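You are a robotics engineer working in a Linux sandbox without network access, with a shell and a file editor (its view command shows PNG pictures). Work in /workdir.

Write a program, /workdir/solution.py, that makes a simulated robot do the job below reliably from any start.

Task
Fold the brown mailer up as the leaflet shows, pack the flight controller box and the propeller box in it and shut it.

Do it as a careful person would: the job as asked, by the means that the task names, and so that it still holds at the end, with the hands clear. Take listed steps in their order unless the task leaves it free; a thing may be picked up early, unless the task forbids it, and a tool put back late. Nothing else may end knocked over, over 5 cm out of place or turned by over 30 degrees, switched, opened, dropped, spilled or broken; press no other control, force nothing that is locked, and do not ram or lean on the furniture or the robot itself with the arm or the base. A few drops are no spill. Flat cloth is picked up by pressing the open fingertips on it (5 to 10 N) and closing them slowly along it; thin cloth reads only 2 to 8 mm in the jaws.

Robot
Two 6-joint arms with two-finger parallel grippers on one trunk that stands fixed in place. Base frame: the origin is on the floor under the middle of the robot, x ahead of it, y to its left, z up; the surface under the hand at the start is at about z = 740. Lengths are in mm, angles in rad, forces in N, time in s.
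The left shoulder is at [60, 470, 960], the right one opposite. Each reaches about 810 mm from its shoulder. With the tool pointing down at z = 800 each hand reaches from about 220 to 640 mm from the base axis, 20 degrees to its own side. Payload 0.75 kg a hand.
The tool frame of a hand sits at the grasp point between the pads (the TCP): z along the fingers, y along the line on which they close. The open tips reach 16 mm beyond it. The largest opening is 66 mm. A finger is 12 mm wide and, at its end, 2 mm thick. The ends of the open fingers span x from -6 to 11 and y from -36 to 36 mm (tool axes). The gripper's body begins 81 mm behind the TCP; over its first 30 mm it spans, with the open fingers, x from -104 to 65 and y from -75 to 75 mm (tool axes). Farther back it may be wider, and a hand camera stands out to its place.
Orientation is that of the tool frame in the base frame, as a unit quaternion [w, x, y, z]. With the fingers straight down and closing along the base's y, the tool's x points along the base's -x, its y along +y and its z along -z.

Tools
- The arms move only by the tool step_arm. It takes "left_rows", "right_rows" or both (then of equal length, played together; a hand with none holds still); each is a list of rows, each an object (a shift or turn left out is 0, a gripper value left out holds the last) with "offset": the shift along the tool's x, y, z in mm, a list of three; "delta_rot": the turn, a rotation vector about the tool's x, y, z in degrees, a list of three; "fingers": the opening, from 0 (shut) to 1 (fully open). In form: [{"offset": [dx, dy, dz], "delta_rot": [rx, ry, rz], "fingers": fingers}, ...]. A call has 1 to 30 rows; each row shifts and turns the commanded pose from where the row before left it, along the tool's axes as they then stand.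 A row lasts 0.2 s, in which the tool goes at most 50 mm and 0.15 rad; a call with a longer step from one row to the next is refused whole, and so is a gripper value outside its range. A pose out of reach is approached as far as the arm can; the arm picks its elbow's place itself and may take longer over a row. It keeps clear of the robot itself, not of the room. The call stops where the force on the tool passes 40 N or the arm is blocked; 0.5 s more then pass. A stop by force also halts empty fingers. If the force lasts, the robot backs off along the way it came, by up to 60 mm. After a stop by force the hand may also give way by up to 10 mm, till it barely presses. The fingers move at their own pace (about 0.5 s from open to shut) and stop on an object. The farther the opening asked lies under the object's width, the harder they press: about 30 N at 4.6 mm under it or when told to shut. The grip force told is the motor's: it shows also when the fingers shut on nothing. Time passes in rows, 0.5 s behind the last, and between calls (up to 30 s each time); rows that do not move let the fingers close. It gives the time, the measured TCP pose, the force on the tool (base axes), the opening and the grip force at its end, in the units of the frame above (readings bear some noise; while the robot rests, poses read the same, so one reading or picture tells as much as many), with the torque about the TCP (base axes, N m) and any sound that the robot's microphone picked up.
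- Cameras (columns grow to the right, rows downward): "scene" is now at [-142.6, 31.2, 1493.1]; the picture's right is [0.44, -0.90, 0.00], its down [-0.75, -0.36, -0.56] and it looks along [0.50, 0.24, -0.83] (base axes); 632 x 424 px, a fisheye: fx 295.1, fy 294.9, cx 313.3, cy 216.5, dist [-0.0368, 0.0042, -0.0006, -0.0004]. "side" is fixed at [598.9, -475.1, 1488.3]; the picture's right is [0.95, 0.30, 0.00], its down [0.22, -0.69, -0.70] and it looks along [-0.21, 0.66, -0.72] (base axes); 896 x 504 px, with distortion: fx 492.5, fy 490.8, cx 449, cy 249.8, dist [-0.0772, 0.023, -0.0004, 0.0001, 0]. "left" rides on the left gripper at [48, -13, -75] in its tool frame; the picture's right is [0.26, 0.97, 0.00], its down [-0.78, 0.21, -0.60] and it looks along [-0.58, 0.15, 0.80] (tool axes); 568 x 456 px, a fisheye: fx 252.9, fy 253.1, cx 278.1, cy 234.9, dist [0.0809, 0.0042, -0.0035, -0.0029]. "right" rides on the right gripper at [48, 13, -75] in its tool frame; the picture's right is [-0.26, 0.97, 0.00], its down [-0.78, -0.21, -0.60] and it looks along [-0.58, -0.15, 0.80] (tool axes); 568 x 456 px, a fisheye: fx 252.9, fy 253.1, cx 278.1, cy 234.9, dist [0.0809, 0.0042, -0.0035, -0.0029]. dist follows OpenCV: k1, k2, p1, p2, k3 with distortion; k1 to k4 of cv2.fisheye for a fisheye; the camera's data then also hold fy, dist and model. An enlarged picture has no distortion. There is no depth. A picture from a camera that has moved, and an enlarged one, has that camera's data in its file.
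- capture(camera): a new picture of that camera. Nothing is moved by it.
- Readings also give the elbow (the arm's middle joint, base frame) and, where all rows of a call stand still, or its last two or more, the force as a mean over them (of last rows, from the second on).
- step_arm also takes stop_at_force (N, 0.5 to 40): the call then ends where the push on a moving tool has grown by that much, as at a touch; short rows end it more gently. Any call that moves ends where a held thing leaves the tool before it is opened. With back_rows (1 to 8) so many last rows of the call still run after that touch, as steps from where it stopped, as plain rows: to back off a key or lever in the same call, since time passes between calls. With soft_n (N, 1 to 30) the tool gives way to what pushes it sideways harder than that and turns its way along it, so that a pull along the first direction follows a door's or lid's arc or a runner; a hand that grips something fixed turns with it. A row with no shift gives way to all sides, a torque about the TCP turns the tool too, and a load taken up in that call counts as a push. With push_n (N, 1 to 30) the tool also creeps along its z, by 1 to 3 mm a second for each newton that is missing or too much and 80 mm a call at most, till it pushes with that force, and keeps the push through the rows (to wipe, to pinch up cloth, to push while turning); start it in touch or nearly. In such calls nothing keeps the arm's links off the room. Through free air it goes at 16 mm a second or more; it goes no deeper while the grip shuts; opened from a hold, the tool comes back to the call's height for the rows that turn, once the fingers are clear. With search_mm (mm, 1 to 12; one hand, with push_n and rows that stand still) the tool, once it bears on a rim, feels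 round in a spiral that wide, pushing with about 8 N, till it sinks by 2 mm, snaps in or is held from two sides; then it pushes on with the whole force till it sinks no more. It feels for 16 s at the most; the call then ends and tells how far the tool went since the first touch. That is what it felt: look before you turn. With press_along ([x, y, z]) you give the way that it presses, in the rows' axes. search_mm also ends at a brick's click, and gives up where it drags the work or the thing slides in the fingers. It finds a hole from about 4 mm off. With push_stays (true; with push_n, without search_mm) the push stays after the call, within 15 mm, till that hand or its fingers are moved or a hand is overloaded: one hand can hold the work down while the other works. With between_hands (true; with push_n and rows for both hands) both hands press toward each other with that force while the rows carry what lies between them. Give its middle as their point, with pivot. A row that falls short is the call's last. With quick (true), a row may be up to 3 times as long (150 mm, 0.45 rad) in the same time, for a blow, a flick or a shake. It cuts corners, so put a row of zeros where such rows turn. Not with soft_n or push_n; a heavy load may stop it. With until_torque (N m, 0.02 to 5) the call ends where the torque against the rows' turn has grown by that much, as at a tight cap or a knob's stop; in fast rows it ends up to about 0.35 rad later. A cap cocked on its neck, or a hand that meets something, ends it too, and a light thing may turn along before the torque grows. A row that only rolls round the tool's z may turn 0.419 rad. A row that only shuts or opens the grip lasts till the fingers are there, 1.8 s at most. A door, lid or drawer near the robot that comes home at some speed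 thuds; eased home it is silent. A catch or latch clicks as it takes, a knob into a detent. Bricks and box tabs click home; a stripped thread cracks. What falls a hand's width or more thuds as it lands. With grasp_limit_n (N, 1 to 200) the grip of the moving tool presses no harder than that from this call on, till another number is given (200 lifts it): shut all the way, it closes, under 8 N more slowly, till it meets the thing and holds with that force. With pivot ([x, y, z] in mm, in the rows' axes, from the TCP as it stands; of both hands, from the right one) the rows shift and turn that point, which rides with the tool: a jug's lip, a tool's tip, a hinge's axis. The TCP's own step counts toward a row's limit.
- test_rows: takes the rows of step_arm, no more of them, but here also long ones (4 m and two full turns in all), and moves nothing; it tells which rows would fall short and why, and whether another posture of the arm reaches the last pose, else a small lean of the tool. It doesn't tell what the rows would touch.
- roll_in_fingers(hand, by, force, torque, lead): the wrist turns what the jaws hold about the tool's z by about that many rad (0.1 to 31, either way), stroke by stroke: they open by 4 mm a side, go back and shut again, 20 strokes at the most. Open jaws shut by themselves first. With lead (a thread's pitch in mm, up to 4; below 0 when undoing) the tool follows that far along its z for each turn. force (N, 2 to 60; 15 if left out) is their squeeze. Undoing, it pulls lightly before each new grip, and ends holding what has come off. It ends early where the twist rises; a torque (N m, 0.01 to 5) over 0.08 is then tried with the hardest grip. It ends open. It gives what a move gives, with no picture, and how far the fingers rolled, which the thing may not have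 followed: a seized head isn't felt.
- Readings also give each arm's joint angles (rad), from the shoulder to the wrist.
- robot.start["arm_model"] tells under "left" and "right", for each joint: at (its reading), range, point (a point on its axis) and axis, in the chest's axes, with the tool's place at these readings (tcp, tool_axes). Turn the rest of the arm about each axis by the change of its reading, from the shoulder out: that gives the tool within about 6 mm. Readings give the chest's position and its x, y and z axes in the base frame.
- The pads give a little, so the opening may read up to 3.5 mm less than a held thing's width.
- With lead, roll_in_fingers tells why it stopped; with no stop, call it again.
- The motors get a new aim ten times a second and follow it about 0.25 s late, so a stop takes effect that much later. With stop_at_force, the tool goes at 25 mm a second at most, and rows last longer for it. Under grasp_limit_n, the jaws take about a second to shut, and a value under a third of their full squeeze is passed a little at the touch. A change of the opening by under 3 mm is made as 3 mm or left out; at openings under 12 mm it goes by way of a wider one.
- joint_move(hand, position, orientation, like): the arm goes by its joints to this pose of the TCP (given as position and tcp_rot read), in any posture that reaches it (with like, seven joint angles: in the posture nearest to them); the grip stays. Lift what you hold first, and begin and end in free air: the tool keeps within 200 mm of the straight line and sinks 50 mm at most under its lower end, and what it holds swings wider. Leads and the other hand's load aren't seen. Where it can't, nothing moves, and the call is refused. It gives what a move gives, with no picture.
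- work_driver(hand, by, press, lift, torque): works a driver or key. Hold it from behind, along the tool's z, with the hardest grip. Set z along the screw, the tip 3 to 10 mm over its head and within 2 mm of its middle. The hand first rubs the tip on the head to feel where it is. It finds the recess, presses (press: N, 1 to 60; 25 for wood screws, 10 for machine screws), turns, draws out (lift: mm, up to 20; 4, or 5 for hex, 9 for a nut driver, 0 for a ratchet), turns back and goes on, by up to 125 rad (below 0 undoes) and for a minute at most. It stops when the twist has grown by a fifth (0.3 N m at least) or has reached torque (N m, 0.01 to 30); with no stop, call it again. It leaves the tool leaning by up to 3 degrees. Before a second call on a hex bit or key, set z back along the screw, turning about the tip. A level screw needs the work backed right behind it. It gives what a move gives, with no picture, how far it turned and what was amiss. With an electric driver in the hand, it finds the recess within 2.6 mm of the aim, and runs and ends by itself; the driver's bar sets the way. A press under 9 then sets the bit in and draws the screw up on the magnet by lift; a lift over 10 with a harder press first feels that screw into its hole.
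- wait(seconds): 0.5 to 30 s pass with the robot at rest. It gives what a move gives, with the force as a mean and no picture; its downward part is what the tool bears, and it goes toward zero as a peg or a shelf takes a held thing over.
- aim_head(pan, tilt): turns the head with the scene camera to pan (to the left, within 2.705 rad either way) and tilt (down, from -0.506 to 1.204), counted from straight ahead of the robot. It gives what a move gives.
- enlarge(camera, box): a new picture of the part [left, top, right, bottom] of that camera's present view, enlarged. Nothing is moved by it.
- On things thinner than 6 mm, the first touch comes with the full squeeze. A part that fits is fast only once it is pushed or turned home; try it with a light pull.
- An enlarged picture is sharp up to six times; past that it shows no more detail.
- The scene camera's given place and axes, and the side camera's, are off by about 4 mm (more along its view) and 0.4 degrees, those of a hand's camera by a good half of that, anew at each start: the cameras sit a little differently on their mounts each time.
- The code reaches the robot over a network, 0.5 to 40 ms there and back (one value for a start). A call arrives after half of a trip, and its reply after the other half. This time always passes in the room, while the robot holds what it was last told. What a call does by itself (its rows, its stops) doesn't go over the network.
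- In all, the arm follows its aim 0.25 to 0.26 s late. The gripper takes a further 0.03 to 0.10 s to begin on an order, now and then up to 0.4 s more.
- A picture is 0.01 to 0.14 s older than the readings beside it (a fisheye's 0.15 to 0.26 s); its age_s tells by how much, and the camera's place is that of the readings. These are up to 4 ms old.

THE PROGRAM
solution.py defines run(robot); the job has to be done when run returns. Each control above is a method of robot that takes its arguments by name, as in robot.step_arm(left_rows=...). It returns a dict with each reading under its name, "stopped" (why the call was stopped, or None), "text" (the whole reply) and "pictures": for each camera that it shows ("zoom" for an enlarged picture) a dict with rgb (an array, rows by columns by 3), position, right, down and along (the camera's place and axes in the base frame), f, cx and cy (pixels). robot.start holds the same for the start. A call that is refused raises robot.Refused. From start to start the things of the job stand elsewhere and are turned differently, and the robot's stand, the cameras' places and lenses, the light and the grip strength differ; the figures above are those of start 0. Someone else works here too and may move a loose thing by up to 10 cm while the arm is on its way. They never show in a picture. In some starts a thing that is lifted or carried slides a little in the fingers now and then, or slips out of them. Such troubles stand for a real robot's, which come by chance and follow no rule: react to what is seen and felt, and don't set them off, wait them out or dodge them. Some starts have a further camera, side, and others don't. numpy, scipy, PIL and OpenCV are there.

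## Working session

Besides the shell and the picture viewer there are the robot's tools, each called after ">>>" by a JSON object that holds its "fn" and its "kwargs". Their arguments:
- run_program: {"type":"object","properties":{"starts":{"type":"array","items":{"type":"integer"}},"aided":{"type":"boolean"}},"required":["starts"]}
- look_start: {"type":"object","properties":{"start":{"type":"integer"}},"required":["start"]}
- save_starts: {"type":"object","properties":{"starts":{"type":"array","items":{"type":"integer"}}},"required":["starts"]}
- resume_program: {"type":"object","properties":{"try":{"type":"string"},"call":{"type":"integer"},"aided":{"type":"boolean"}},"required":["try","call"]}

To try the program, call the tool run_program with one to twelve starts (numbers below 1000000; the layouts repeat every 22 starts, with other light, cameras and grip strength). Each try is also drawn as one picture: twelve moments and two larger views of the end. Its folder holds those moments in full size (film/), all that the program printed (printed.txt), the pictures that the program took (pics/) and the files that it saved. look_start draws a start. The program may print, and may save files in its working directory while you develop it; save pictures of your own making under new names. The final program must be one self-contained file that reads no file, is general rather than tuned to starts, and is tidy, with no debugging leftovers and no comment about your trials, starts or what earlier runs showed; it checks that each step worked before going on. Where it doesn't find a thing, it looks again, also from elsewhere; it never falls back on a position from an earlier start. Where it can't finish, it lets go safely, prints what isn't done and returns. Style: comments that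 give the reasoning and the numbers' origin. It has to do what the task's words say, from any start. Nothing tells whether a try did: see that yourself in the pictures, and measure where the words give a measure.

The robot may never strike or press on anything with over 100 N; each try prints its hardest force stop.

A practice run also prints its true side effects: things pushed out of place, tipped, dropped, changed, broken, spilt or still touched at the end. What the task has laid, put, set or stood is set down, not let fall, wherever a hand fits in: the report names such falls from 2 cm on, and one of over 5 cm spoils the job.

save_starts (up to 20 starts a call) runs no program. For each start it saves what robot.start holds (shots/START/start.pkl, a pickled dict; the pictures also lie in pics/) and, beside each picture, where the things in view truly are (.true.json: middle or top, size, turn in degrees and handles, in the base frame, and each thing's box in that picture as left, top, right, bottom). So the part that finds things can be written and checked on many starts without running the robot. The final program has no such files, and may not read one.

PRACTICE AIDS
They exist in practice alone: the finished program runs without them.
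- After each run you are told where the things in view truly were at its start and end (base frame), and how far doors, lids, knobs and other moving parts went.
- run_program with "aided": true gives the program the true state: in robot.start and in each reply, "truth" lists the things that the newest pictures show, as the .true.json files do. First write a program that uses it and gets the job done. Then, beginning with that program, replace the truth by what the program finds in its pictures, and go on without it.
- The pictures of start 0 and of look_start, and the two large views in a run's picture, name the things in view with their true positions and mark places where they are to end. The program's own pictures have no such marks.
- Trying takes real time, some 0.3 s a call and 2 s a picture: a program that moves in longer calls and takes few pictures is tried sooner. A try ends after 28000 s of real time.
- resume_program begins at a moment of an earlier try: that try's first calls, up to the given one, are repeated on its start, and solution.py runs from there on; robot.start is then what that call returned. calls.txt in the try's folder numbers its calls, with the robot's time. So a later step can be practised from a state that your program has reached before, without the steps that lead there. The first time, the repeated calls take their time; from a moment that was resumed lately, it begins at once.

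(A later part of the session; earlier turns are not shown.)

```bash
cd /workdir; ls; ls src dev bak; wc -l src/*.py dev/*.py; cat src/a_geom.py src/b_arm.py
```

```text
__pycache__
bak
dev
pics
runs
shots
solution.py
src
start0
view
bak:
src_2345

dev:
b.sh
cal.pkl
cam.py
dry.py
e1.py
e2.py
e3.py
e4.py
flat.py
geo0.py
grip.py
h.py
id1.py
id2.py
id3.py
id4.py
id5.py
id6.py
id7.py
lay.py
lib.py
lib2.py
mk.sh
mont.py
p1.py
p2.py
p3.py
plan.py
prim.py
r.sh
sim.py
t0.py
t1.py
t2.py
t3.py
t4.py
ts.py
v.sh
v1.py
v2.py
vt.py

src:
a_geom.py
b_arm.py
c_card.py
d_eyes.py
e_work.py
f_fold.py
    64 src/a_geom.py
   199 src/b_arm.py
    95 src/c_card.py
   321 src/d_eyes.py
   124 src/e_work.py
   146 src/f_fold.py
    26 dev/cam.py
    34 dev/dry.py
    28 dev/e1.py
    29 dev/e2.py
    34 dev/e3.py
    28 dev/e4.py
    37 dev/flat.py
    19 dev/geo0.py
    16 dev/grip.py
    89 dev/h.py
    22 dev/id1.py
    19 dev/id2.py
    35 dev/id3.py
    21 dev/id4.py
    16 dev/id5.py
    36 dev/id6.py
    34 dev/id7.py
     9 dev/lay.py
   134 dev/lib.py
    60 dev/lib2.py
    14 dev/mont.py
     8 dev/p1.py
     9 dev/p2.py
     5 dev/p3.py
    99 dev/plan.py
    18 dev/prim.py
   152 dev/sim.py
     9 dev/t0.py
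     3 dev/t1.py
     3 dev/t2.py
    13 dev/t3.py
    11 dev/t4.py
    25 dev/ts.py
    19 dev/v1.py
     9 dev/v2.py
    18 dev/vt.py
  2090 total
import numpy as np
import cv2
from scipy.ndimage import gaussian_filter, map_coordinates
from scipy.spatial.transform import Rotation

# ---------------------------------------------------------------------------------------------
# Small geometry helpers. Lengths are in mm; angles that describe the card or a hand's attitude
# are in degrees, joint angles in rad.
# ---------------------------------------------------------------------------------------------
X, Y, Z = np.eye(3)
TABLE = 740.0


class Trouble(Exception):
    """A step did not work and cannot be put right."""


def vec(*numbers):
    return np.array(numbers, float)


def unit(v):
    return v / np.linalg.norm(v)


def cos(degrees):
    return np.cos(np.radians(degrees))


def sin(degrees):
    return np.sin(np.radians(degrees))


def wrap(degrees):
    return (degrees + 180) % 360 - 180


def blend(at, table):
    """Linear interpolation in a table that maps numbers to tuples."""
    return tuple(np.interp(at, list(table), column) for column in zip(*table.values()))


def turn(rotvec):
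    """Rotation matrix of a rotation vector in rad (Rodrigues)."""
    x, y, z = rotvec
    a = np.sqrt(x * x + y * y + z * z) + 1e-12
    k = np.array([[0, -z, y], [z, 0, -x], [-y, x, 0]]) / a
    return np.eye(3) + np.sin(a) * k + (1 - np.cos(a)) * k @ k


def about(axis, degrees):
    return turn(axis * np.radians(degrees))


def rotvec_of(matrix):
    return Rotation.from_matrix(matrix).as_rotvec()


def attitude(azimuth, lean, spin):
    """Tool axes for a hand whose body leans by `lean` from the vertical toward `azimuth`.
    Before it leans, its fingers point down and its camera lies toward `spin`."""
    upright = about(Z, spin) @ np.diag([1.0, -1.0, -1.0])
    return about(vec(-sin(azimuth), cos(azimuth), 0), lean) @ upright


# ---------------------------------------------------------------------------------------------
# The arms. All poses are those of the point midway between the fingertips.
# ---------------------------------------------------------------------------------------------
TIP = 16.0                                  # fingertips beyond the TCP
OPEN = 66.0                                 # largest opening
UPPER_ARM, FOREARM, HAND = vec(60, 0, 300), 300.0, 200.0 + TIP   # from robot.start["arm_model"]
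# Joints: waist, shoulder, elbow, forearm roll, wrist pitch, wrist spin. The elbow and the wrist
# pitch are kept bent one way, which makes the inverse kinematics unique.
JOINT_RANGE = np.array([[-3.0, 3.0], [-1.8, 1.205], [0.3, 3.08], [-3.0, 3.0], [0.12, 2.17], [-3.02, 3.02]])
# The joints are springs with friction, and they sag. These figures (N m/rad; mrad; mrad per N m
# of gravity torque) come from comparing commanded with read joint angles.
STIFFNESS = vec(58, 330, 180, 40, 110, 10)
DRAG, DRAG_UNDER_LOAD = vec(4.5, 0.3, 5.4, 2, 1.7, 3.8), vec(0, 1.4, 0.5, 0, 0, 0)
SAG = vec(0, 1.6, 1.7, 0, 5.8, 0)


class Pose:
    """A waypoint: fingertip place, tool axes, opening (None keeps it) and the force to exert."""

    def __init__(self, place, axes, gap=None, force=(0, 0, 0)):
        self.place, self.axes, self.gap = np.array(place, float), axes, gap
        self.force = np.array(force, float)


class Arm:
    """Kinematics of one arm, its calibration, and what it has last been told."""

    def __init__(self, name, reading):
        self.name, self.side = name, (1 if name == "right" else -1)
        self.shoulder = vec(60, -470 * self.side, 960)
        self.zero = np.zeros(6)             # true joint angles less the read ones
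        self.restart(reading)

    def chain(self, q):
        """Fingertip place, tool axes, Jacobian and gravity torques at the joint angles q."""
        waist = turn(Z * self.side * q[0])
        upper = waist @ turn(Y * q[1])
        elbow = self.shoulder + upper @ UPPER_ARM
        fore = upper @ turn(Y * q[2]) @ turn(Z * self.side * q[3])
        wrist = elbow + FOREARM * fore[:, 2]
        axes = fore @ turn(Y * q[4]) @ turn(Z * self.side * q[5])
        tip = wrist + HAND * axes[:, 2]
        spins = np.array([self.side * Z, waist[:, 1], waist[:, 1],
                          self.side * fore[:, 2], fore[:, 1], self.side * axes[:, 2]])
        pivots = np.array([self.shoulder, self.shoulder, elbow, wrist, wrist, wrist])
        jacobian = np.hstack([np.cross(spins, tip - pivots), spins]).T
        lifts = np.cross(spins, Z)
        torque = np.zeros(6)
        for joints, place, weight in ((2, elbow, 4), (3, wrist, 8), (6, wrist + 100 * axes[:, 2], 9)):
            torque[:joints] += weight * np.sum(lifts * (place - pivots), axis=1)[:joints] / 1000
        return tip, axes, jacobian, torque

    def solve(self, place, axes):
        """Joint angles that give this pose, or None if it is too far off."""
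        d = place - HAND * axes[:, 2] - self.shoulder
        upper, crook = np.linalg.norm(UPPER_ARM), np.arctan2(UPPER_ARM[0], UPPER_ARM[2])
        c = (d @ d - upper ** 2 - FOREARM ** 2) / (2 * upper * FOREARM)
        if abs(c) > 1:
            return None
        bend, waist = np.arccos(c), np.arctan2(d[1], d[0])
        shoulder = (np.arctan2(np.hypot(d[0], d[1]), d[2]) - crook
                    - np.arctan2(FOREARM * np.sin(bend), upper + FOREARM * c))
        m = (turn(Z * waist) @ turn(Y * (shoulder + bend + crook))).T @ axes
        return vec(self.side * waist, shoulder, bend + crook, self.side * np.arctan2(m[1, 2], m[0, 2]),
                   np.arccos(np.clip(m[2, 2], -1, 1)), self.side * np.arctan2(m[2, 1], -m[2, 0]))

    def joints_for(self, place, axes, margin=0.0):
        """Joint readings that put the hand truly at this pose, or None if it is out of reach."""
        q = self.solve(place, axes)
        if q is None:
            return None
        q = q - self.zero
        inside = np.all(q > JOINT_RANGE[:, 0] + margin) and np.all(q < JOINT_RANGE[:, 1] - margin)
        return q if inside else None

    def read_pose(self, reading):
        w, x, y, z = reading[self.name + "_tcp_rot"]
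        axes = Rotation.from_quat([x, y, z, w]).as_matrix()
        return np.array(reading[self.name + "_position"]) + TIP * axes[:, 2], axes

    def read_joints(self, reading):
        """The joint angles, refined by the pose reading, which is given with more digits."""
        q = np.delete(reading[self.name + "_joint angles"], 2)
        place, axes = self.read_pose(reading)
        tip, tool, jacobian, _ = self.chain(q)
        miss = np.r_[place - tip, 200 * rotvec_of(axes @ tool.T)]
        jacobian = jacobian * vec(1, 1, 1, 200, 200, 200)[:, None]
        return q + np.linalg.solve(jacobian.T @ jacobian + 400 * np.eye(6), jacobian.T @ miss)

    def true_pose(self, q):
        return self.chain(q + self.zero)[:2]

    def restart(self, reading):
        """Take the hand's present pose as the one that it was told to go to."""
        self.q, self.play, self.force = self.read_joints(reading), np.zeros(6), np.zeros(3)
        self.command = self.read_pose(reading)

    def aim(self):
        """The pose to command so that the soft joints come to rest at self.q and push with self.force."""
        _, _, jacobian, torque = self.chain(self.q)
        lead = (DRAG + DRAG_UNDER_LOAD * np.abs(torque)) * self.play - SAG * torque
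        lead = lead + jacobian[:3].T @ self.force / STIFFNESS
        return self.chain(self.q + lead / 1000)[:2]

    def row_to(self, q, force, gap):
        """The row of step_arm that takes the hand on to the joint angles q."""
        # A joint's friction turns round as soon as it is driven 2 mrad the other way.
        drive = q - self.q + self.chain(q)[2][:3].T @ (force - self.force) / STIFFNESS / 1000
        self.q, self.force, self.play = q, force, np.clip(self.play + drive / 0.002, -1, 1)
        (from_place, from_axes), (place, axes) = self.command, self.aim()
        self.command = place, axes
        shift = place - TIP * axes[:, 2] - from_place + TIP * from_axes[:, 2]
        row = {"offset": (from_axes.T @ shift).tolist(),
               "delta_rot": np.degrees(rotvec_of(from_axes.T @ axes)).tolist()}
        if gap is not None:
            row["fingers"] = float(np.clip(gap / OPEN, 0, 1))
        return row

    def trim(self, reading):
        """In free air, what the hand is off its aim is an error in our record of the command."""
        place, axes = self.read_pose(reading)
        want_place, want_axes = self.chain(self.q)[:2]
        slip = axes @ want_axes.T
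        self.command = place + slip @ (self.command[0] - want_place), slip @ self.command[1]
        self.q = self.read_joints(reading)

    def way_to(self, pose, shares):
        """Joint angles along a straight line to the pose. In a large turn the tool's attitude follows
        the joints, so that none of them is wound past its stop."""
        start, start_axes = self.true_pose(self.q)
        end = self.joints_for(pose.place, pose.axes)
        swing = rotvec_of(pose.axes @ start_axes.T)
        way = []
        for share in shares if end is not None else ():
            between = self.q + share * (end - self.q)
            by_joints = np.abs(end - self.q)[3:].max() > 0.8
            axes = self.true_pose(between)[1] if by_joints else turn(share * swing) @ start_axes
            q = self.joints_for(start + share * (pose.place - start), axes)
            way.append(q if q is not None else between)
        if not way:
            raise Trouble(f"the {self.name} hand cannot reach {np.round(pose.place)}")
        return way


class Hands:
    """Moves both arms along waypoints that are given in the base frame."""

    def __init__(self, robot):
        self.robot, self.reading = robot, robot.start
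        self.left, self.right = Arm("left", robot.start), Arm("right", robot.start)

    def other(self, arm):
        return self.left if arm is self.right else self.right

    def where(self, arm):
        """The true pose of the hand, from the last reading."""
        return arm.true_pose(arm.read_joints(self.reading))

    def gap(self, arm):
        return self.reading[arm.name + "_finger_gap"]

    def wait(self, seconds):
        self.reading = self.robot.wait(seconds=seconds)

    def move(self, paths, step=32.0, trim=(), **options):
        """paths maps arms to lists of waypoints, which the arms pass in step with each other; step is
        the travel per row (0.2 s). The arms in trim end in free air. Returns whether all rows ran."""
        rows = {arm: [] for arm in paths}
        for k in range(max(map(len, paths.values()))):
            goals = {arm: path[min(k, len(path) - 1)] for arm, path in paths.items()}
            count = max(self.rows_needed(arm, goal, step) for arm, goal in goals.items())
            shares = np.arange(1, count + 1) / count
            for arm, goal in goals.items():
                before = arm.force
                for share, q in zip(shares, arm.way_to(goal, shares)):
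                    rows[arm].append(arm.row_to(q, before + share * (goal.force - before), goal.gap))
        for first in range(0, len(rows[arm]), 30):      # a call takes 30 rows
            part = {arm.name + "_rows": rows[arm][first:first + 30] for arm in rows}
            self.reading = self.robot.step_arm(**part, **options)
            if self.reading["stopped"]:
                for arm in rows:
                    arm.restart(self.reading)
                return False
        for arm in trim:
            arm.trim(self.reading)
        return True

    @staticmethod
    def rows_needed(arm, goal, step):
        """Rows of at most `step` mm, 0.11 rad and 5 N leave room for the lead within a row's limits.
        No joint turns more than 0.2 rad in a row, so that the robot keeps the posture that we reckon with."""
        way = [arm.q] + arm.way_to(goal, np.arange(1, 9) / 8)
        poses = [arm.chain(q)[:2] for q in way]
        need = max(np.linalg.norm(goal.force - arm.force) / 5, 8 * np.abs(np.diff(way, axis=0)).max() / 0.2)
        for (p0, r0), (p1, r1) in zip(poses, poses[1:]):
            need = max(need, 8 * np.linalg.norm(p1 - p0) / step, 8 * np.linalg.norm(rotvec_of(r1 @ r0.T)) / 0.11)
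        return max(1, int(np.ceil(need - 0.05)))
```

```bash
cd /workdir; cat src/c_card.py src/e_work.py src/f_fold.py
```

```text
# ---------------------------------------------------------------------------------------------
# The mailer. Its frame has the origin on the table under the middle of the base, x to the right,
# y toward the lid and z up. The outlines were measured in enlarged pictures of the flat blank.
# ---------------------------------------------------------------------------------------------
CARD = 2.8                                  # thickness; the creases lie in its middle
WALL_Y, EAR_X, SIDE_X, WING_X = 56.5, 90.0, 93.3, 82.3     # creases on the flat blank
LID_Y, FLAP_Y, TOP_X, INNER_X = 119.4, 229.0, 156.4, 163.1
EAR_END, INNER_END, WING_END, FLAP_END = 142.5, 224.0, 136.0, 286.0
HEIGHT = LID_Y - WALL_Y


class Panel:
    """A flat piece of the blank: the panel that it hangs on, its crease and its outline."""

    def __init__(self, parent, crease_at, outward, outline):
        self.parent, self.pivot = parent, vec(*crease_at, CARD / 2)
        self.axis = np.cross(vec(*outward, 0), Z)       # a positive turn folds it up and inward
        self.outline = np.array(outline, float)


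def blank():
    def mirrored(half):
        return half + [(-x, y) for x, y in reversed(half)]

    panels = {
        "base": Panel(None, (0, 0), (0, 0), mirrored([(SIDE_X, -WALL_Y), (SIDE_X, WALL_Y)])),
        "front": Panel("base", (0, -WALL_Y), (0, -1), mirrored(
            [(3, -109.9), (7, -112.4), (10, -LID_Y), (EAR_X, -LID_Y), (EAR_X, -WALL_Y)])),
        "back": Panel("base", (0, WALL_Y), (0, 1), mirrored([(EAR_X, WALL_Y), (EAR_X, LID_Y)])),
        "lid": Panel("back", (0, LID_Y), (0, 1), mirrored([(WING_X, LID_Y), (WING_X, FLAP_Y)])),
        "flap": Panel("lid", (0, FLAP_Y), (0, 1), mirrored(
            [(77.5, FLAP_Y), (77.5, 262), (75.7, 271), (70.5, 279), (62.7, 284), (53.5, FLAP_END)])),
    }
    ear = [(EAR_X, 59.8), (138.5, 59.8), (EAR_END, 64), (EAR_END, 101.7), (117, 115.8), (EAR_X, 117.5)]
    inner = [(INNER_X, 54), (INNER_END, 51.2), (INNER_END, 40), (227.3, 38), (227.3, 20), (INNER_END, 18.5)]
    wing = [(WING_X, 122.5), (92, 124), (102, 129.5), (115, 141), (127, 155), (WING_END, 168.5),
            (WING_END, 203.5), (WING_X, 222.5)]
    for side, s in (("left", -1), ("right", 1)):
        def add(name, parent, x, outline):
            panels[f"{side} {name}"] = Panel(parent, (s * x, 0), (s, 0), [(s * u, v) for u, v in outline])

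        add("front ear", "front", EAR_X, [(x, -y) for x, y in ear])
        add("back ear", "back", EAR_X, ear)
        add("outer", "base", SIDE_X, [(SIDE_X, -58), (TOP_X, -58), (TOP_X, 58), (SIDE_X, 58)])
        add("top", side + " outer", TOP_X, [(TOP_X, -54.2), (INNER_X, -54.2), (INNER_X, 54.2), (TOP_X, 54.2)])
        add("inner", side + " top", INNER_X, inner + [(x, -y) for x, y in reversed(inner)])
        add("wing", "lid", WING_X, wing)
    return panels


PANELS = blank()
CREASES = [name for name in PANELS if name != "base"]


def carried_by(name):
    return [name] + [far for child in CREASES if PANELS[child].parent == name for far in carried_by(child)]


CARRIED = {name: carried_by(name) for name in CREASES}      # the panels that turn with each crease


class Mailer:
    """Where the mailer lies and how far each crease is folded."""

    def __init__(self, x, y, heading, angles=None):
        self.origin, self.heading = vec(x, y, TABLE), heading   # heading: where its x axis points
        self.angles = dict.fromkeys(CREASES, 0.0) | (angles or {})

    @property
    def axes(self):
        return about(Z, self.heading)

    def local(self, place):
        return self.axes.T @ (place - self.origin)

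    def pose(self, place, axes, gap=None, force=(0, 0, 0)):
        """A waypoint that is given in the mailer's frame."""
        frame = self.axes
        return Pose(self.origin + frame @ place, frame @ axes, gap, frame @ np.array(force, float))

    def panel_frames(self):
        """For each panel the rotation and shift that take it from the flat blank to the base frame."""
        frames = {"base": (self.axes, self.origin)}
        for name in CREASES:
            panel = PANELS[name]
            rotation, shift = frames[panel.parent]
            fold = about(panel.axis, self.angles[name])
            frames[name] = rotation @ fold, shift + rotation @ (panel.pivot - fold @ panel.pivot)
        return frames

    def corners(self):
        """Each panel's outline in the base frame."""
        return {name: np.c_[PANELS[name].outline, np.full(len(PANELS[name].outline), CARD / 2)] @ rotation.T + shift
                for name, (rotation, shift) in self.panel_frames().items()}


# ---------------------------------------------------------------------------------------------
# Working on the mailer. Places are given in its frame and written for the right hand; the left
# hand mirrors them. A stance is (azimuth, lean, spin) as in attitude().
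# ---------------------------------------------------------------------------------------------
# Both hands reach all of the blank here, and it stays on the table and clear of the battery packs.
HOME = Mailer(372, 90, -90)
AWAY = (400, -50, 240), (-30, 10, -90)      # where a hand waits, out of the head camera's view
BESIDE = (235, 0, 120)                      # here a hand can turn any way without touching the standing lid
# Poses from which the hand cameras see the blank with all joints of the wrist turned differently.
SURVEY = (((150, 0, 120), (-30, 5, 0)), ((110, -10, 65), (-20, 35, 85)), ((130, 60, 90), (10, 30, 40)),
          ((120, 20, 75), (-70, 25, -90)), ((110, 40, 70), (15, 48, -100)), ((110, 90, 80), (-35, 25, -150)))
# Places on the blank, well inside a panel, where a fingertip can press.
PRESS_SPOTS = np.array([(side * x, y, 0.0) for side in (-1, 1) for x, y in (
    (125, -25), (125, 0), (125, 25), (192, 0), (60, 0), (0, -85), (60, -88), (0, 88), (60, 88), (0, 170), (50, 170))])


class Worker:
    def __init__(self, hands, eyes):
        self.hands, self.eyes = hands, eyes
        self.left, self.right = self.arms = hands.left, hands.right

    @property
    def mailer(self):
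        return self.eyes.mailer

    def at(self, arm, place, stance, gap=0.0, force=(0, 0, 0), finger=0, frame=None):
        """A waypoint. With finger = +1 or -1, place is that of the fingertip on that side of the tool's
        y axis, not of the middle between the two."""
        mirror = vec(arm.side, 1, 1)
        axes = attitude(*stance) if isinstance(stance, tuple) else stance
        place = np.array(place, float) - finger * axes[:, 1] * gap / 2
        axes = mirror[:, None] * axes * vec(1, arm.side, 1)
        return (frame or self.mailer).pose(place * mirror, axes, gap, np.array(force, float) * mirror)

    def tip(self, arm, finger=0):
        """Where the hand, or one fingertip, truly is, in the terms of at()."""
        place, axes = self.hands.where(arm)
        mirror = vec(arm.side, 1, 1)
        return self.mailer.local(place + finger * arm.side * axes[:, 1] * self.hands.gap(arm) / 2) * mirror

    def go(self, arm, path, step=32.0, free=False):
        return self.hands.move({arm: path}, step, trim=[arm] if free else [])

    def stance_now(self, arm):
        """The tool axes that the hand was last told, in the terms of at()."""
        return vec(arm.side, 1, 1)[:, None] * (self.mailer.axes.T @ arm.true_pose(arm.q)[1]) * vec(1, arm.side, 1)

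    def leave(self, arm, *places):
        """Draw the hand back by way of these places to its own side, without turning it."""
        axes, gap = self.stance_now(arm), self.hands.gap(arm)
        self.go(arm, [self.at(arm, place, axes, gap) for place in (*places, BESIDE)], 24, free=True)

    def come(self, arm, stance, gap, *places):
        """Turn the hand while it is beside the mailer, then bring it in by way of these places."""
        self.go(arm, [self.at(arm, BESIDE, stance, gap)])
        self.go(arm, [self.at(arm, place, stance, gap) for place in places], 24, free=True)

    def go_away(self, *arms):
        self.hands.move({arm: [self.at(arm, *AWAY, OPEN, frame=HOME)] for arm in arms}, trim=arms)

    def survey(self):
        """Find the blank and calibrate both arms on it."""
        for _ in range(3):
            self.go_away(*self.arms)
            if not self.eyes.find_blank():
                continue
            views = [self.eyes.head_view(self.mailer.origin + self.mailer.axes @ vec(0, 70, 0), 250)]
            for place, stance in SURVEY:
                self.hands.move({arm: [self.at(arm, place, stance, OPEN, frame=HOME)] for arm in self.arms},
                                trim=self.arms)
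                self.hands.wait(0.6)        # the arm settles, and a picture is up to 0.26 s old
                views += [self.eyes.hand_view(arm) for arm in self.arms]
            if self.eyes.calibrate(views):
                return
        raise Trouble("the flat mailer was not found")

    def align(self):
        """Slide the blank to HOME, by 90 mm and 30 degrees at a time. Rubber grips card better than card
        grips the table, so the blank follows two fingertips that press on it far apart."""
        stances = {arm: attitude(-120 * arm.side, 28, 180) for arm in self.arms}
        for _ in range(9):
            self.go_away(*self.arms)
            self.eyes.look()
            start = self.mailer
            shift, swing = HOME.origin - start.origin, wrap(HOME.heading - start.heading)
            trace("align", shift, swing)
            if np.linalg.norm(shift) < 8 and abs(swing) < 2.5:
                return
            shift, swing = shift * min(1, 90 / np.linalg.norm(shift)), np.clip(swing, -30, 30)

            def carried(spot, share):
                return start.origin + share * shift + spot @ about(Z, start.heading + share * swing).T

            halfway = carried(PRESS_SPOTS, 0.5)
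            spots = {arm: PRESS_SPOTS[np.argmin(np.linalg.norm(halfway - wish, axis=1))]
                     for arm, wish in ((self.left, vec(385, 245, TABLE)), (self.right, vec(385, -35, TABLE)))}

            def poses(share, height, lead=dict.fromkeys(self.arms, 0), rows=1):
                return {arm: [Pose(carried(spots[arm], share) + height * Z + lead[arm], stances[arm], 0)] * rows
                        for arm in self.arms}

            self.hands.move(poses(0, 60))
            self.hands.move(poses(0, 10), 16, trim=self.arms)
            self.hands.move(poses(0, 10, rows=7), push_n=6)
            self.hands.move(poses(0.5, 10), 4, push_n=6)
            self.hands.move(poses(1, 10), 4, push_n=6)
            # The soft arms trail by up to 25 mm. They make that up, and are eased before they lift.
            lag = {arm: (carried(spots[arm], 1) - self.hands.where(arm)[0]) * vec(1, 1, 0) for arm in self.arms}
            trace("lag", list(lag.values()))
            self.hands.move(poses(1, 10, lag, rows=2), 4, push_n=6)
            self.hands.move(poses(1, 10), 8, push_n=6)
            self.hands.move(poses(1, 80), 12, trim=self.arms)
        raise Trouble("the flat mailer does not slide into reach")

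    def hold(self, arm, x, y, stance, newtons=20, brace=(0, 0, 0)):
        """Press the card down with shut fingers, which hover 10 mm over the spot."""
        self.go(arm, [self.at(arm, (x, y, CARD + 1), stance, force=(0, 0, -8))], 5)
        touch = self.tip(arm)
        trace("hold", touch)
        if abs(touch[2] - CARD - 1) > 5:
            raise Trouble("the holding hand did not come down on the card")
        self.go(arm, [self.at(arm, touch, stance, force=vec(0, 0, -newtons) + brace)])


CREASE_MOMENT = 0.95                        # N mm per mm of length that a crease takes while it is folded


class Folder(Worker):
    """The folding steps. A crease springs back by four tenths of the angle that it was bent to, so
    walls and ears are folded nearly flat for a few seconds and then stand square by themselves."""

    def pry(self, arm, crease, outward, reach, stance, degrees):
        """Raise a panel that lies flat. No finger gets under it, so one fingertip stands on the table,
        pushes against the panel's edge and takes it along by friction on an arc about the crease."""
        finger = np.sign(attitude(*stance)[:, 1] @ outward)

        def pose(radius, angle, force, lift=0.0):
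            along = outward * cos(angle) + Z * sin(angle)
            return self.at(arm, crease + radius * along + lift * Z, stance, 30, force, finger)

        self.go(arm, [pose(reach + 6, 0, 0 * Z, 11)], 16, free=True)
        self.go(arm, [pose(reach + 6, 0, -4 * Z)], 4)
        floor = self.tip(arm, finger)[2]
        crease = vec(crease[0], crease[1], floor)
        self.go(arm, [pose(reach + 6, 0, -2 * Z - 2 * outward), pose(reach, 0, -2 * Z - 8 * outward)], 3)
        trace("edge", floor, self.tip(arm, finger))
        radius = (self.tip(arm, finger) - crease) @ outward
        arc = [pose(radius, a, -6 * (outward * cos(a) + Z * sin(a)) * min(1, (degrees + 8 - a) / 20) + Z)
               for a in np.r_[0, 3, np.arange(8, degrees + 1, 6.0)]]
        self.go(arm, arc, 7)

    def raise_wall(self, wall):
        """The left hand folds the front or the back wall over while the right one holds the blank.
        One fingertip keeps the blank from turning only if it stands roughly in line with the push."""
        arm, holder, ear, end = self.left, self.right, f"left {wall} ear", 1 if wall == "back" else -1
        upright, low = (0, 20, -90), (0, 60, -90)
        if wall == "back":
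            # The lid goes on from this wall, so the hand turns along and keeps it between its fingers.
            stances = {0: low, 25: (3, 71, -68), 60: (9, 77, -28), 100: (33, 63, 28), 130: (55, 49, 50), 165: (60, 47, 51)}
            holding, way_in, near, far = (-72, 39, 42), [(170, -20, 80), (50, -15, 45)], (20, 40), (20, -20)
        else:
            stances = {0: low, 30: (-12, 64, -125), 60: (-22, 58, -158), 125: (-25, 56, -160), 160: (-26, 51, -161)}
            holding, way_in, near, far = (-40, 12, 85), [(170, -20, 100), (40, -20, 90)], (25, -22), (25, 24)

        def behind(angle, x, load):
            """The lower finger behind the wall, 52 mm from the crease. Past 134 degrees the ears' roots
            bear on the base and take some 10 N more."""
            along, inward = vec(0, end * cos(angle), sin(angle)), vec(0, -end * sin(angle), cos(angle))
            place = vec(x, end * WALL_Y, 0) + 52 * along + np.interp(angle, (0, 45), (2, -2)) * inward
            gap = OPEN if wall == "back" else np.interp(angle, (100, 130), (OPEN, 30))
            force = CREASE_MOMENT * 180 / 52 * inward - np.interp(angle, (125, 158), (0, 10)) * Z
            return self.at(arm, place, blend(angle, stances), gap, load * force, finger=-1)

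        def swing(start, stop, x, loads):
            count = int(abs(stop - start) / 9) + 2
            self.go(arm, [behind(angle, x, load) for angle, load
                          in zip(np.linspace(start, stop, count), np.linspace(*loads, count))], 9)

        self.come(holder, holding, 0, *way_in, (*near, 13))
        self.hold(holder, *near, holding)
        self.come(arm, upright, 30, (150, end * 85, 50))
        for _ in range(5):
            self.pry(arm, vec(EAR_X, end * 76, 0), X, EAR_END - EAR_X, upright, 50)
            self.go(arm, [self.at(arm, (175, end * 90, 45), upright, 30, finger=-1)], 20, free=True)
            self.eyes.look({ear: 15})
            if self.mailer.angles[ear] > 10:
                break
        else:
            raise Trouble(f"the {wall} wall cannot be pried off the table")
        self.go(arm, [self.at(arm, (160, end * 100, 14), low, OPEN, finger=-1)], 20, free=True)
        # The lower finger slips under the ear like a spatula. It would wedge under the wall, so it
        # first lifts the wall by the ear's root, and goes further in once the wall stays ajar.
        self.go(arm, [self.at(arm, (x, end * y, z), low, OPEN, finger=-1)
                      for x, y, z in ((150, 100, 5), (125, 104, 5), (100, 107, 6), (76, 108, 7))], 8)
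        trace("under", self.tip(arm, -1))
        swing(10, 75, 79, (1, 1))
        check("75")
        swing(65, 15, 82, (0.5, 0))
        self.go(arm, [behind(12, 66, 0)], 8, free=True)
        # The wall would come down on the holding hand, which therefore steps back.
        self.go(holder, [self.at(holder, (*spot, 13), holding) for spot in (near, far)], 16, free=True)
        self.hold(holder, *far, holding)
        swing(20, 110, 66, (0.6, 1));check('110')
        swing(115, 135, 66, (1, 1));check('135')
        swing(140, 158, 66, (1, 1))
        self.hands.wait(10)
        check("158")
        swing(150, 75, 66, (0.7, 0))
        self.go(arm, [behind(70, 190, 0)])
        self.leave(arm)
        self.leave(holder, (*far, 13), *way_in[::-1])
        check("out")
        self.eyes.look({wall: 88, ear: 1} | ({"lid": -10} if wall == "back" else {"right front ear": -5}))

    def fold_back_wall(self):
        self.raise_wall("back")

    def fold_front_wall(self):
        self.raise_wall("front")

    def behind_ear(self, end, angle, radius, height):
        along, inward = vec(cos(angle), -end * sin(angle), 0), vec(-sin(angle), -end * cos(angle), 0)
        return vec(EAR_X, end * (WALL_Y + CARD / 2), height) + radius * along - 4 * inward, inward

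    def fold_front_ear(self, arm):
        """One finger of the open gripper takes the ear round, and the other one stays outside the
        wall, so that in the end the two are pinched together."""
        stance = (15, 15, 0)

        def pose(angle, lift=0):
            place, inward = self.behind_ear(-1, angle, 38, 28 + lift)
            return self.at(arm, place, stance, np.interp(angle, (110, 160), (OPEN, 24)), finger=-1)

        self.come(arm, stance, OPEN, (150, -108, 90))
        self.go(arm, [pose(-25)], 24, free=True)
        self.go(arm, [pose(angle) for angle in range(-10, 161, 10)], 8)
        pinch = vec(EAR_X - 38, -WALL_Y + 2, 28)
        self.go(arm, [self.at(arm, pinch, stance, 8)] * 4, 8)
        check("pinched")
        self.go(arm, [self.at(arm, pinch + 6 * Y, stance, 30)] * 2)
        self.leave(arm, pinch + vec(0, 6, 60), (150, -50, 100))
        check("ear")

    def fold_back_ear(self, arm):
        """The lid leaves no room to pinch this ear. It is pushed low down, where the wall gives least."""
        stances = {10: (5, 52, 52), 45: (3, 48, 60), 80: (-2, 36, 72), 110: (-12, 20, 82), 140: (-60, 19, 90),
                   170: (-90, 27, 90)}

        def pose(angle, radius=42, height=16, load=1):
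            place, inward = self.behind_ear(1, angle, radius, height)
            return self.at(arm, place, blend(angle, stances), 0, load * 1.3 * inward)

        self.come(arm, stances[10], 0, (170, 80, 30), (135, 76, 16))
        self.go(arm, [pose(angle) for angle in range(0, 181, 10)], 8)
        self.hands.wait(2)
        check("pushed")
        self.go(arm, [pose(angle, load=0) for angle in (170, 155, 140)] + [pose(135, 62, 25, 0)], 12)
        self.leave(arm, (48, -10, 85), (150, -30, 100))
        check("ear")

    def fold_ears(self):
        for arm in self.arms:
            holder, beside = self.hands.other(arm), (10, 35, 35)
            self.come(holder, beside, 0, (180, 0, 35), (140, 0, 13))
            self.hold(holder, 140, 0, beside, 20)
            self.fold_back_ear(arm)
            self.fold_front_ear(arm)
            self.leave(holder, (143, 0, 15), (180, 0, 35))
```

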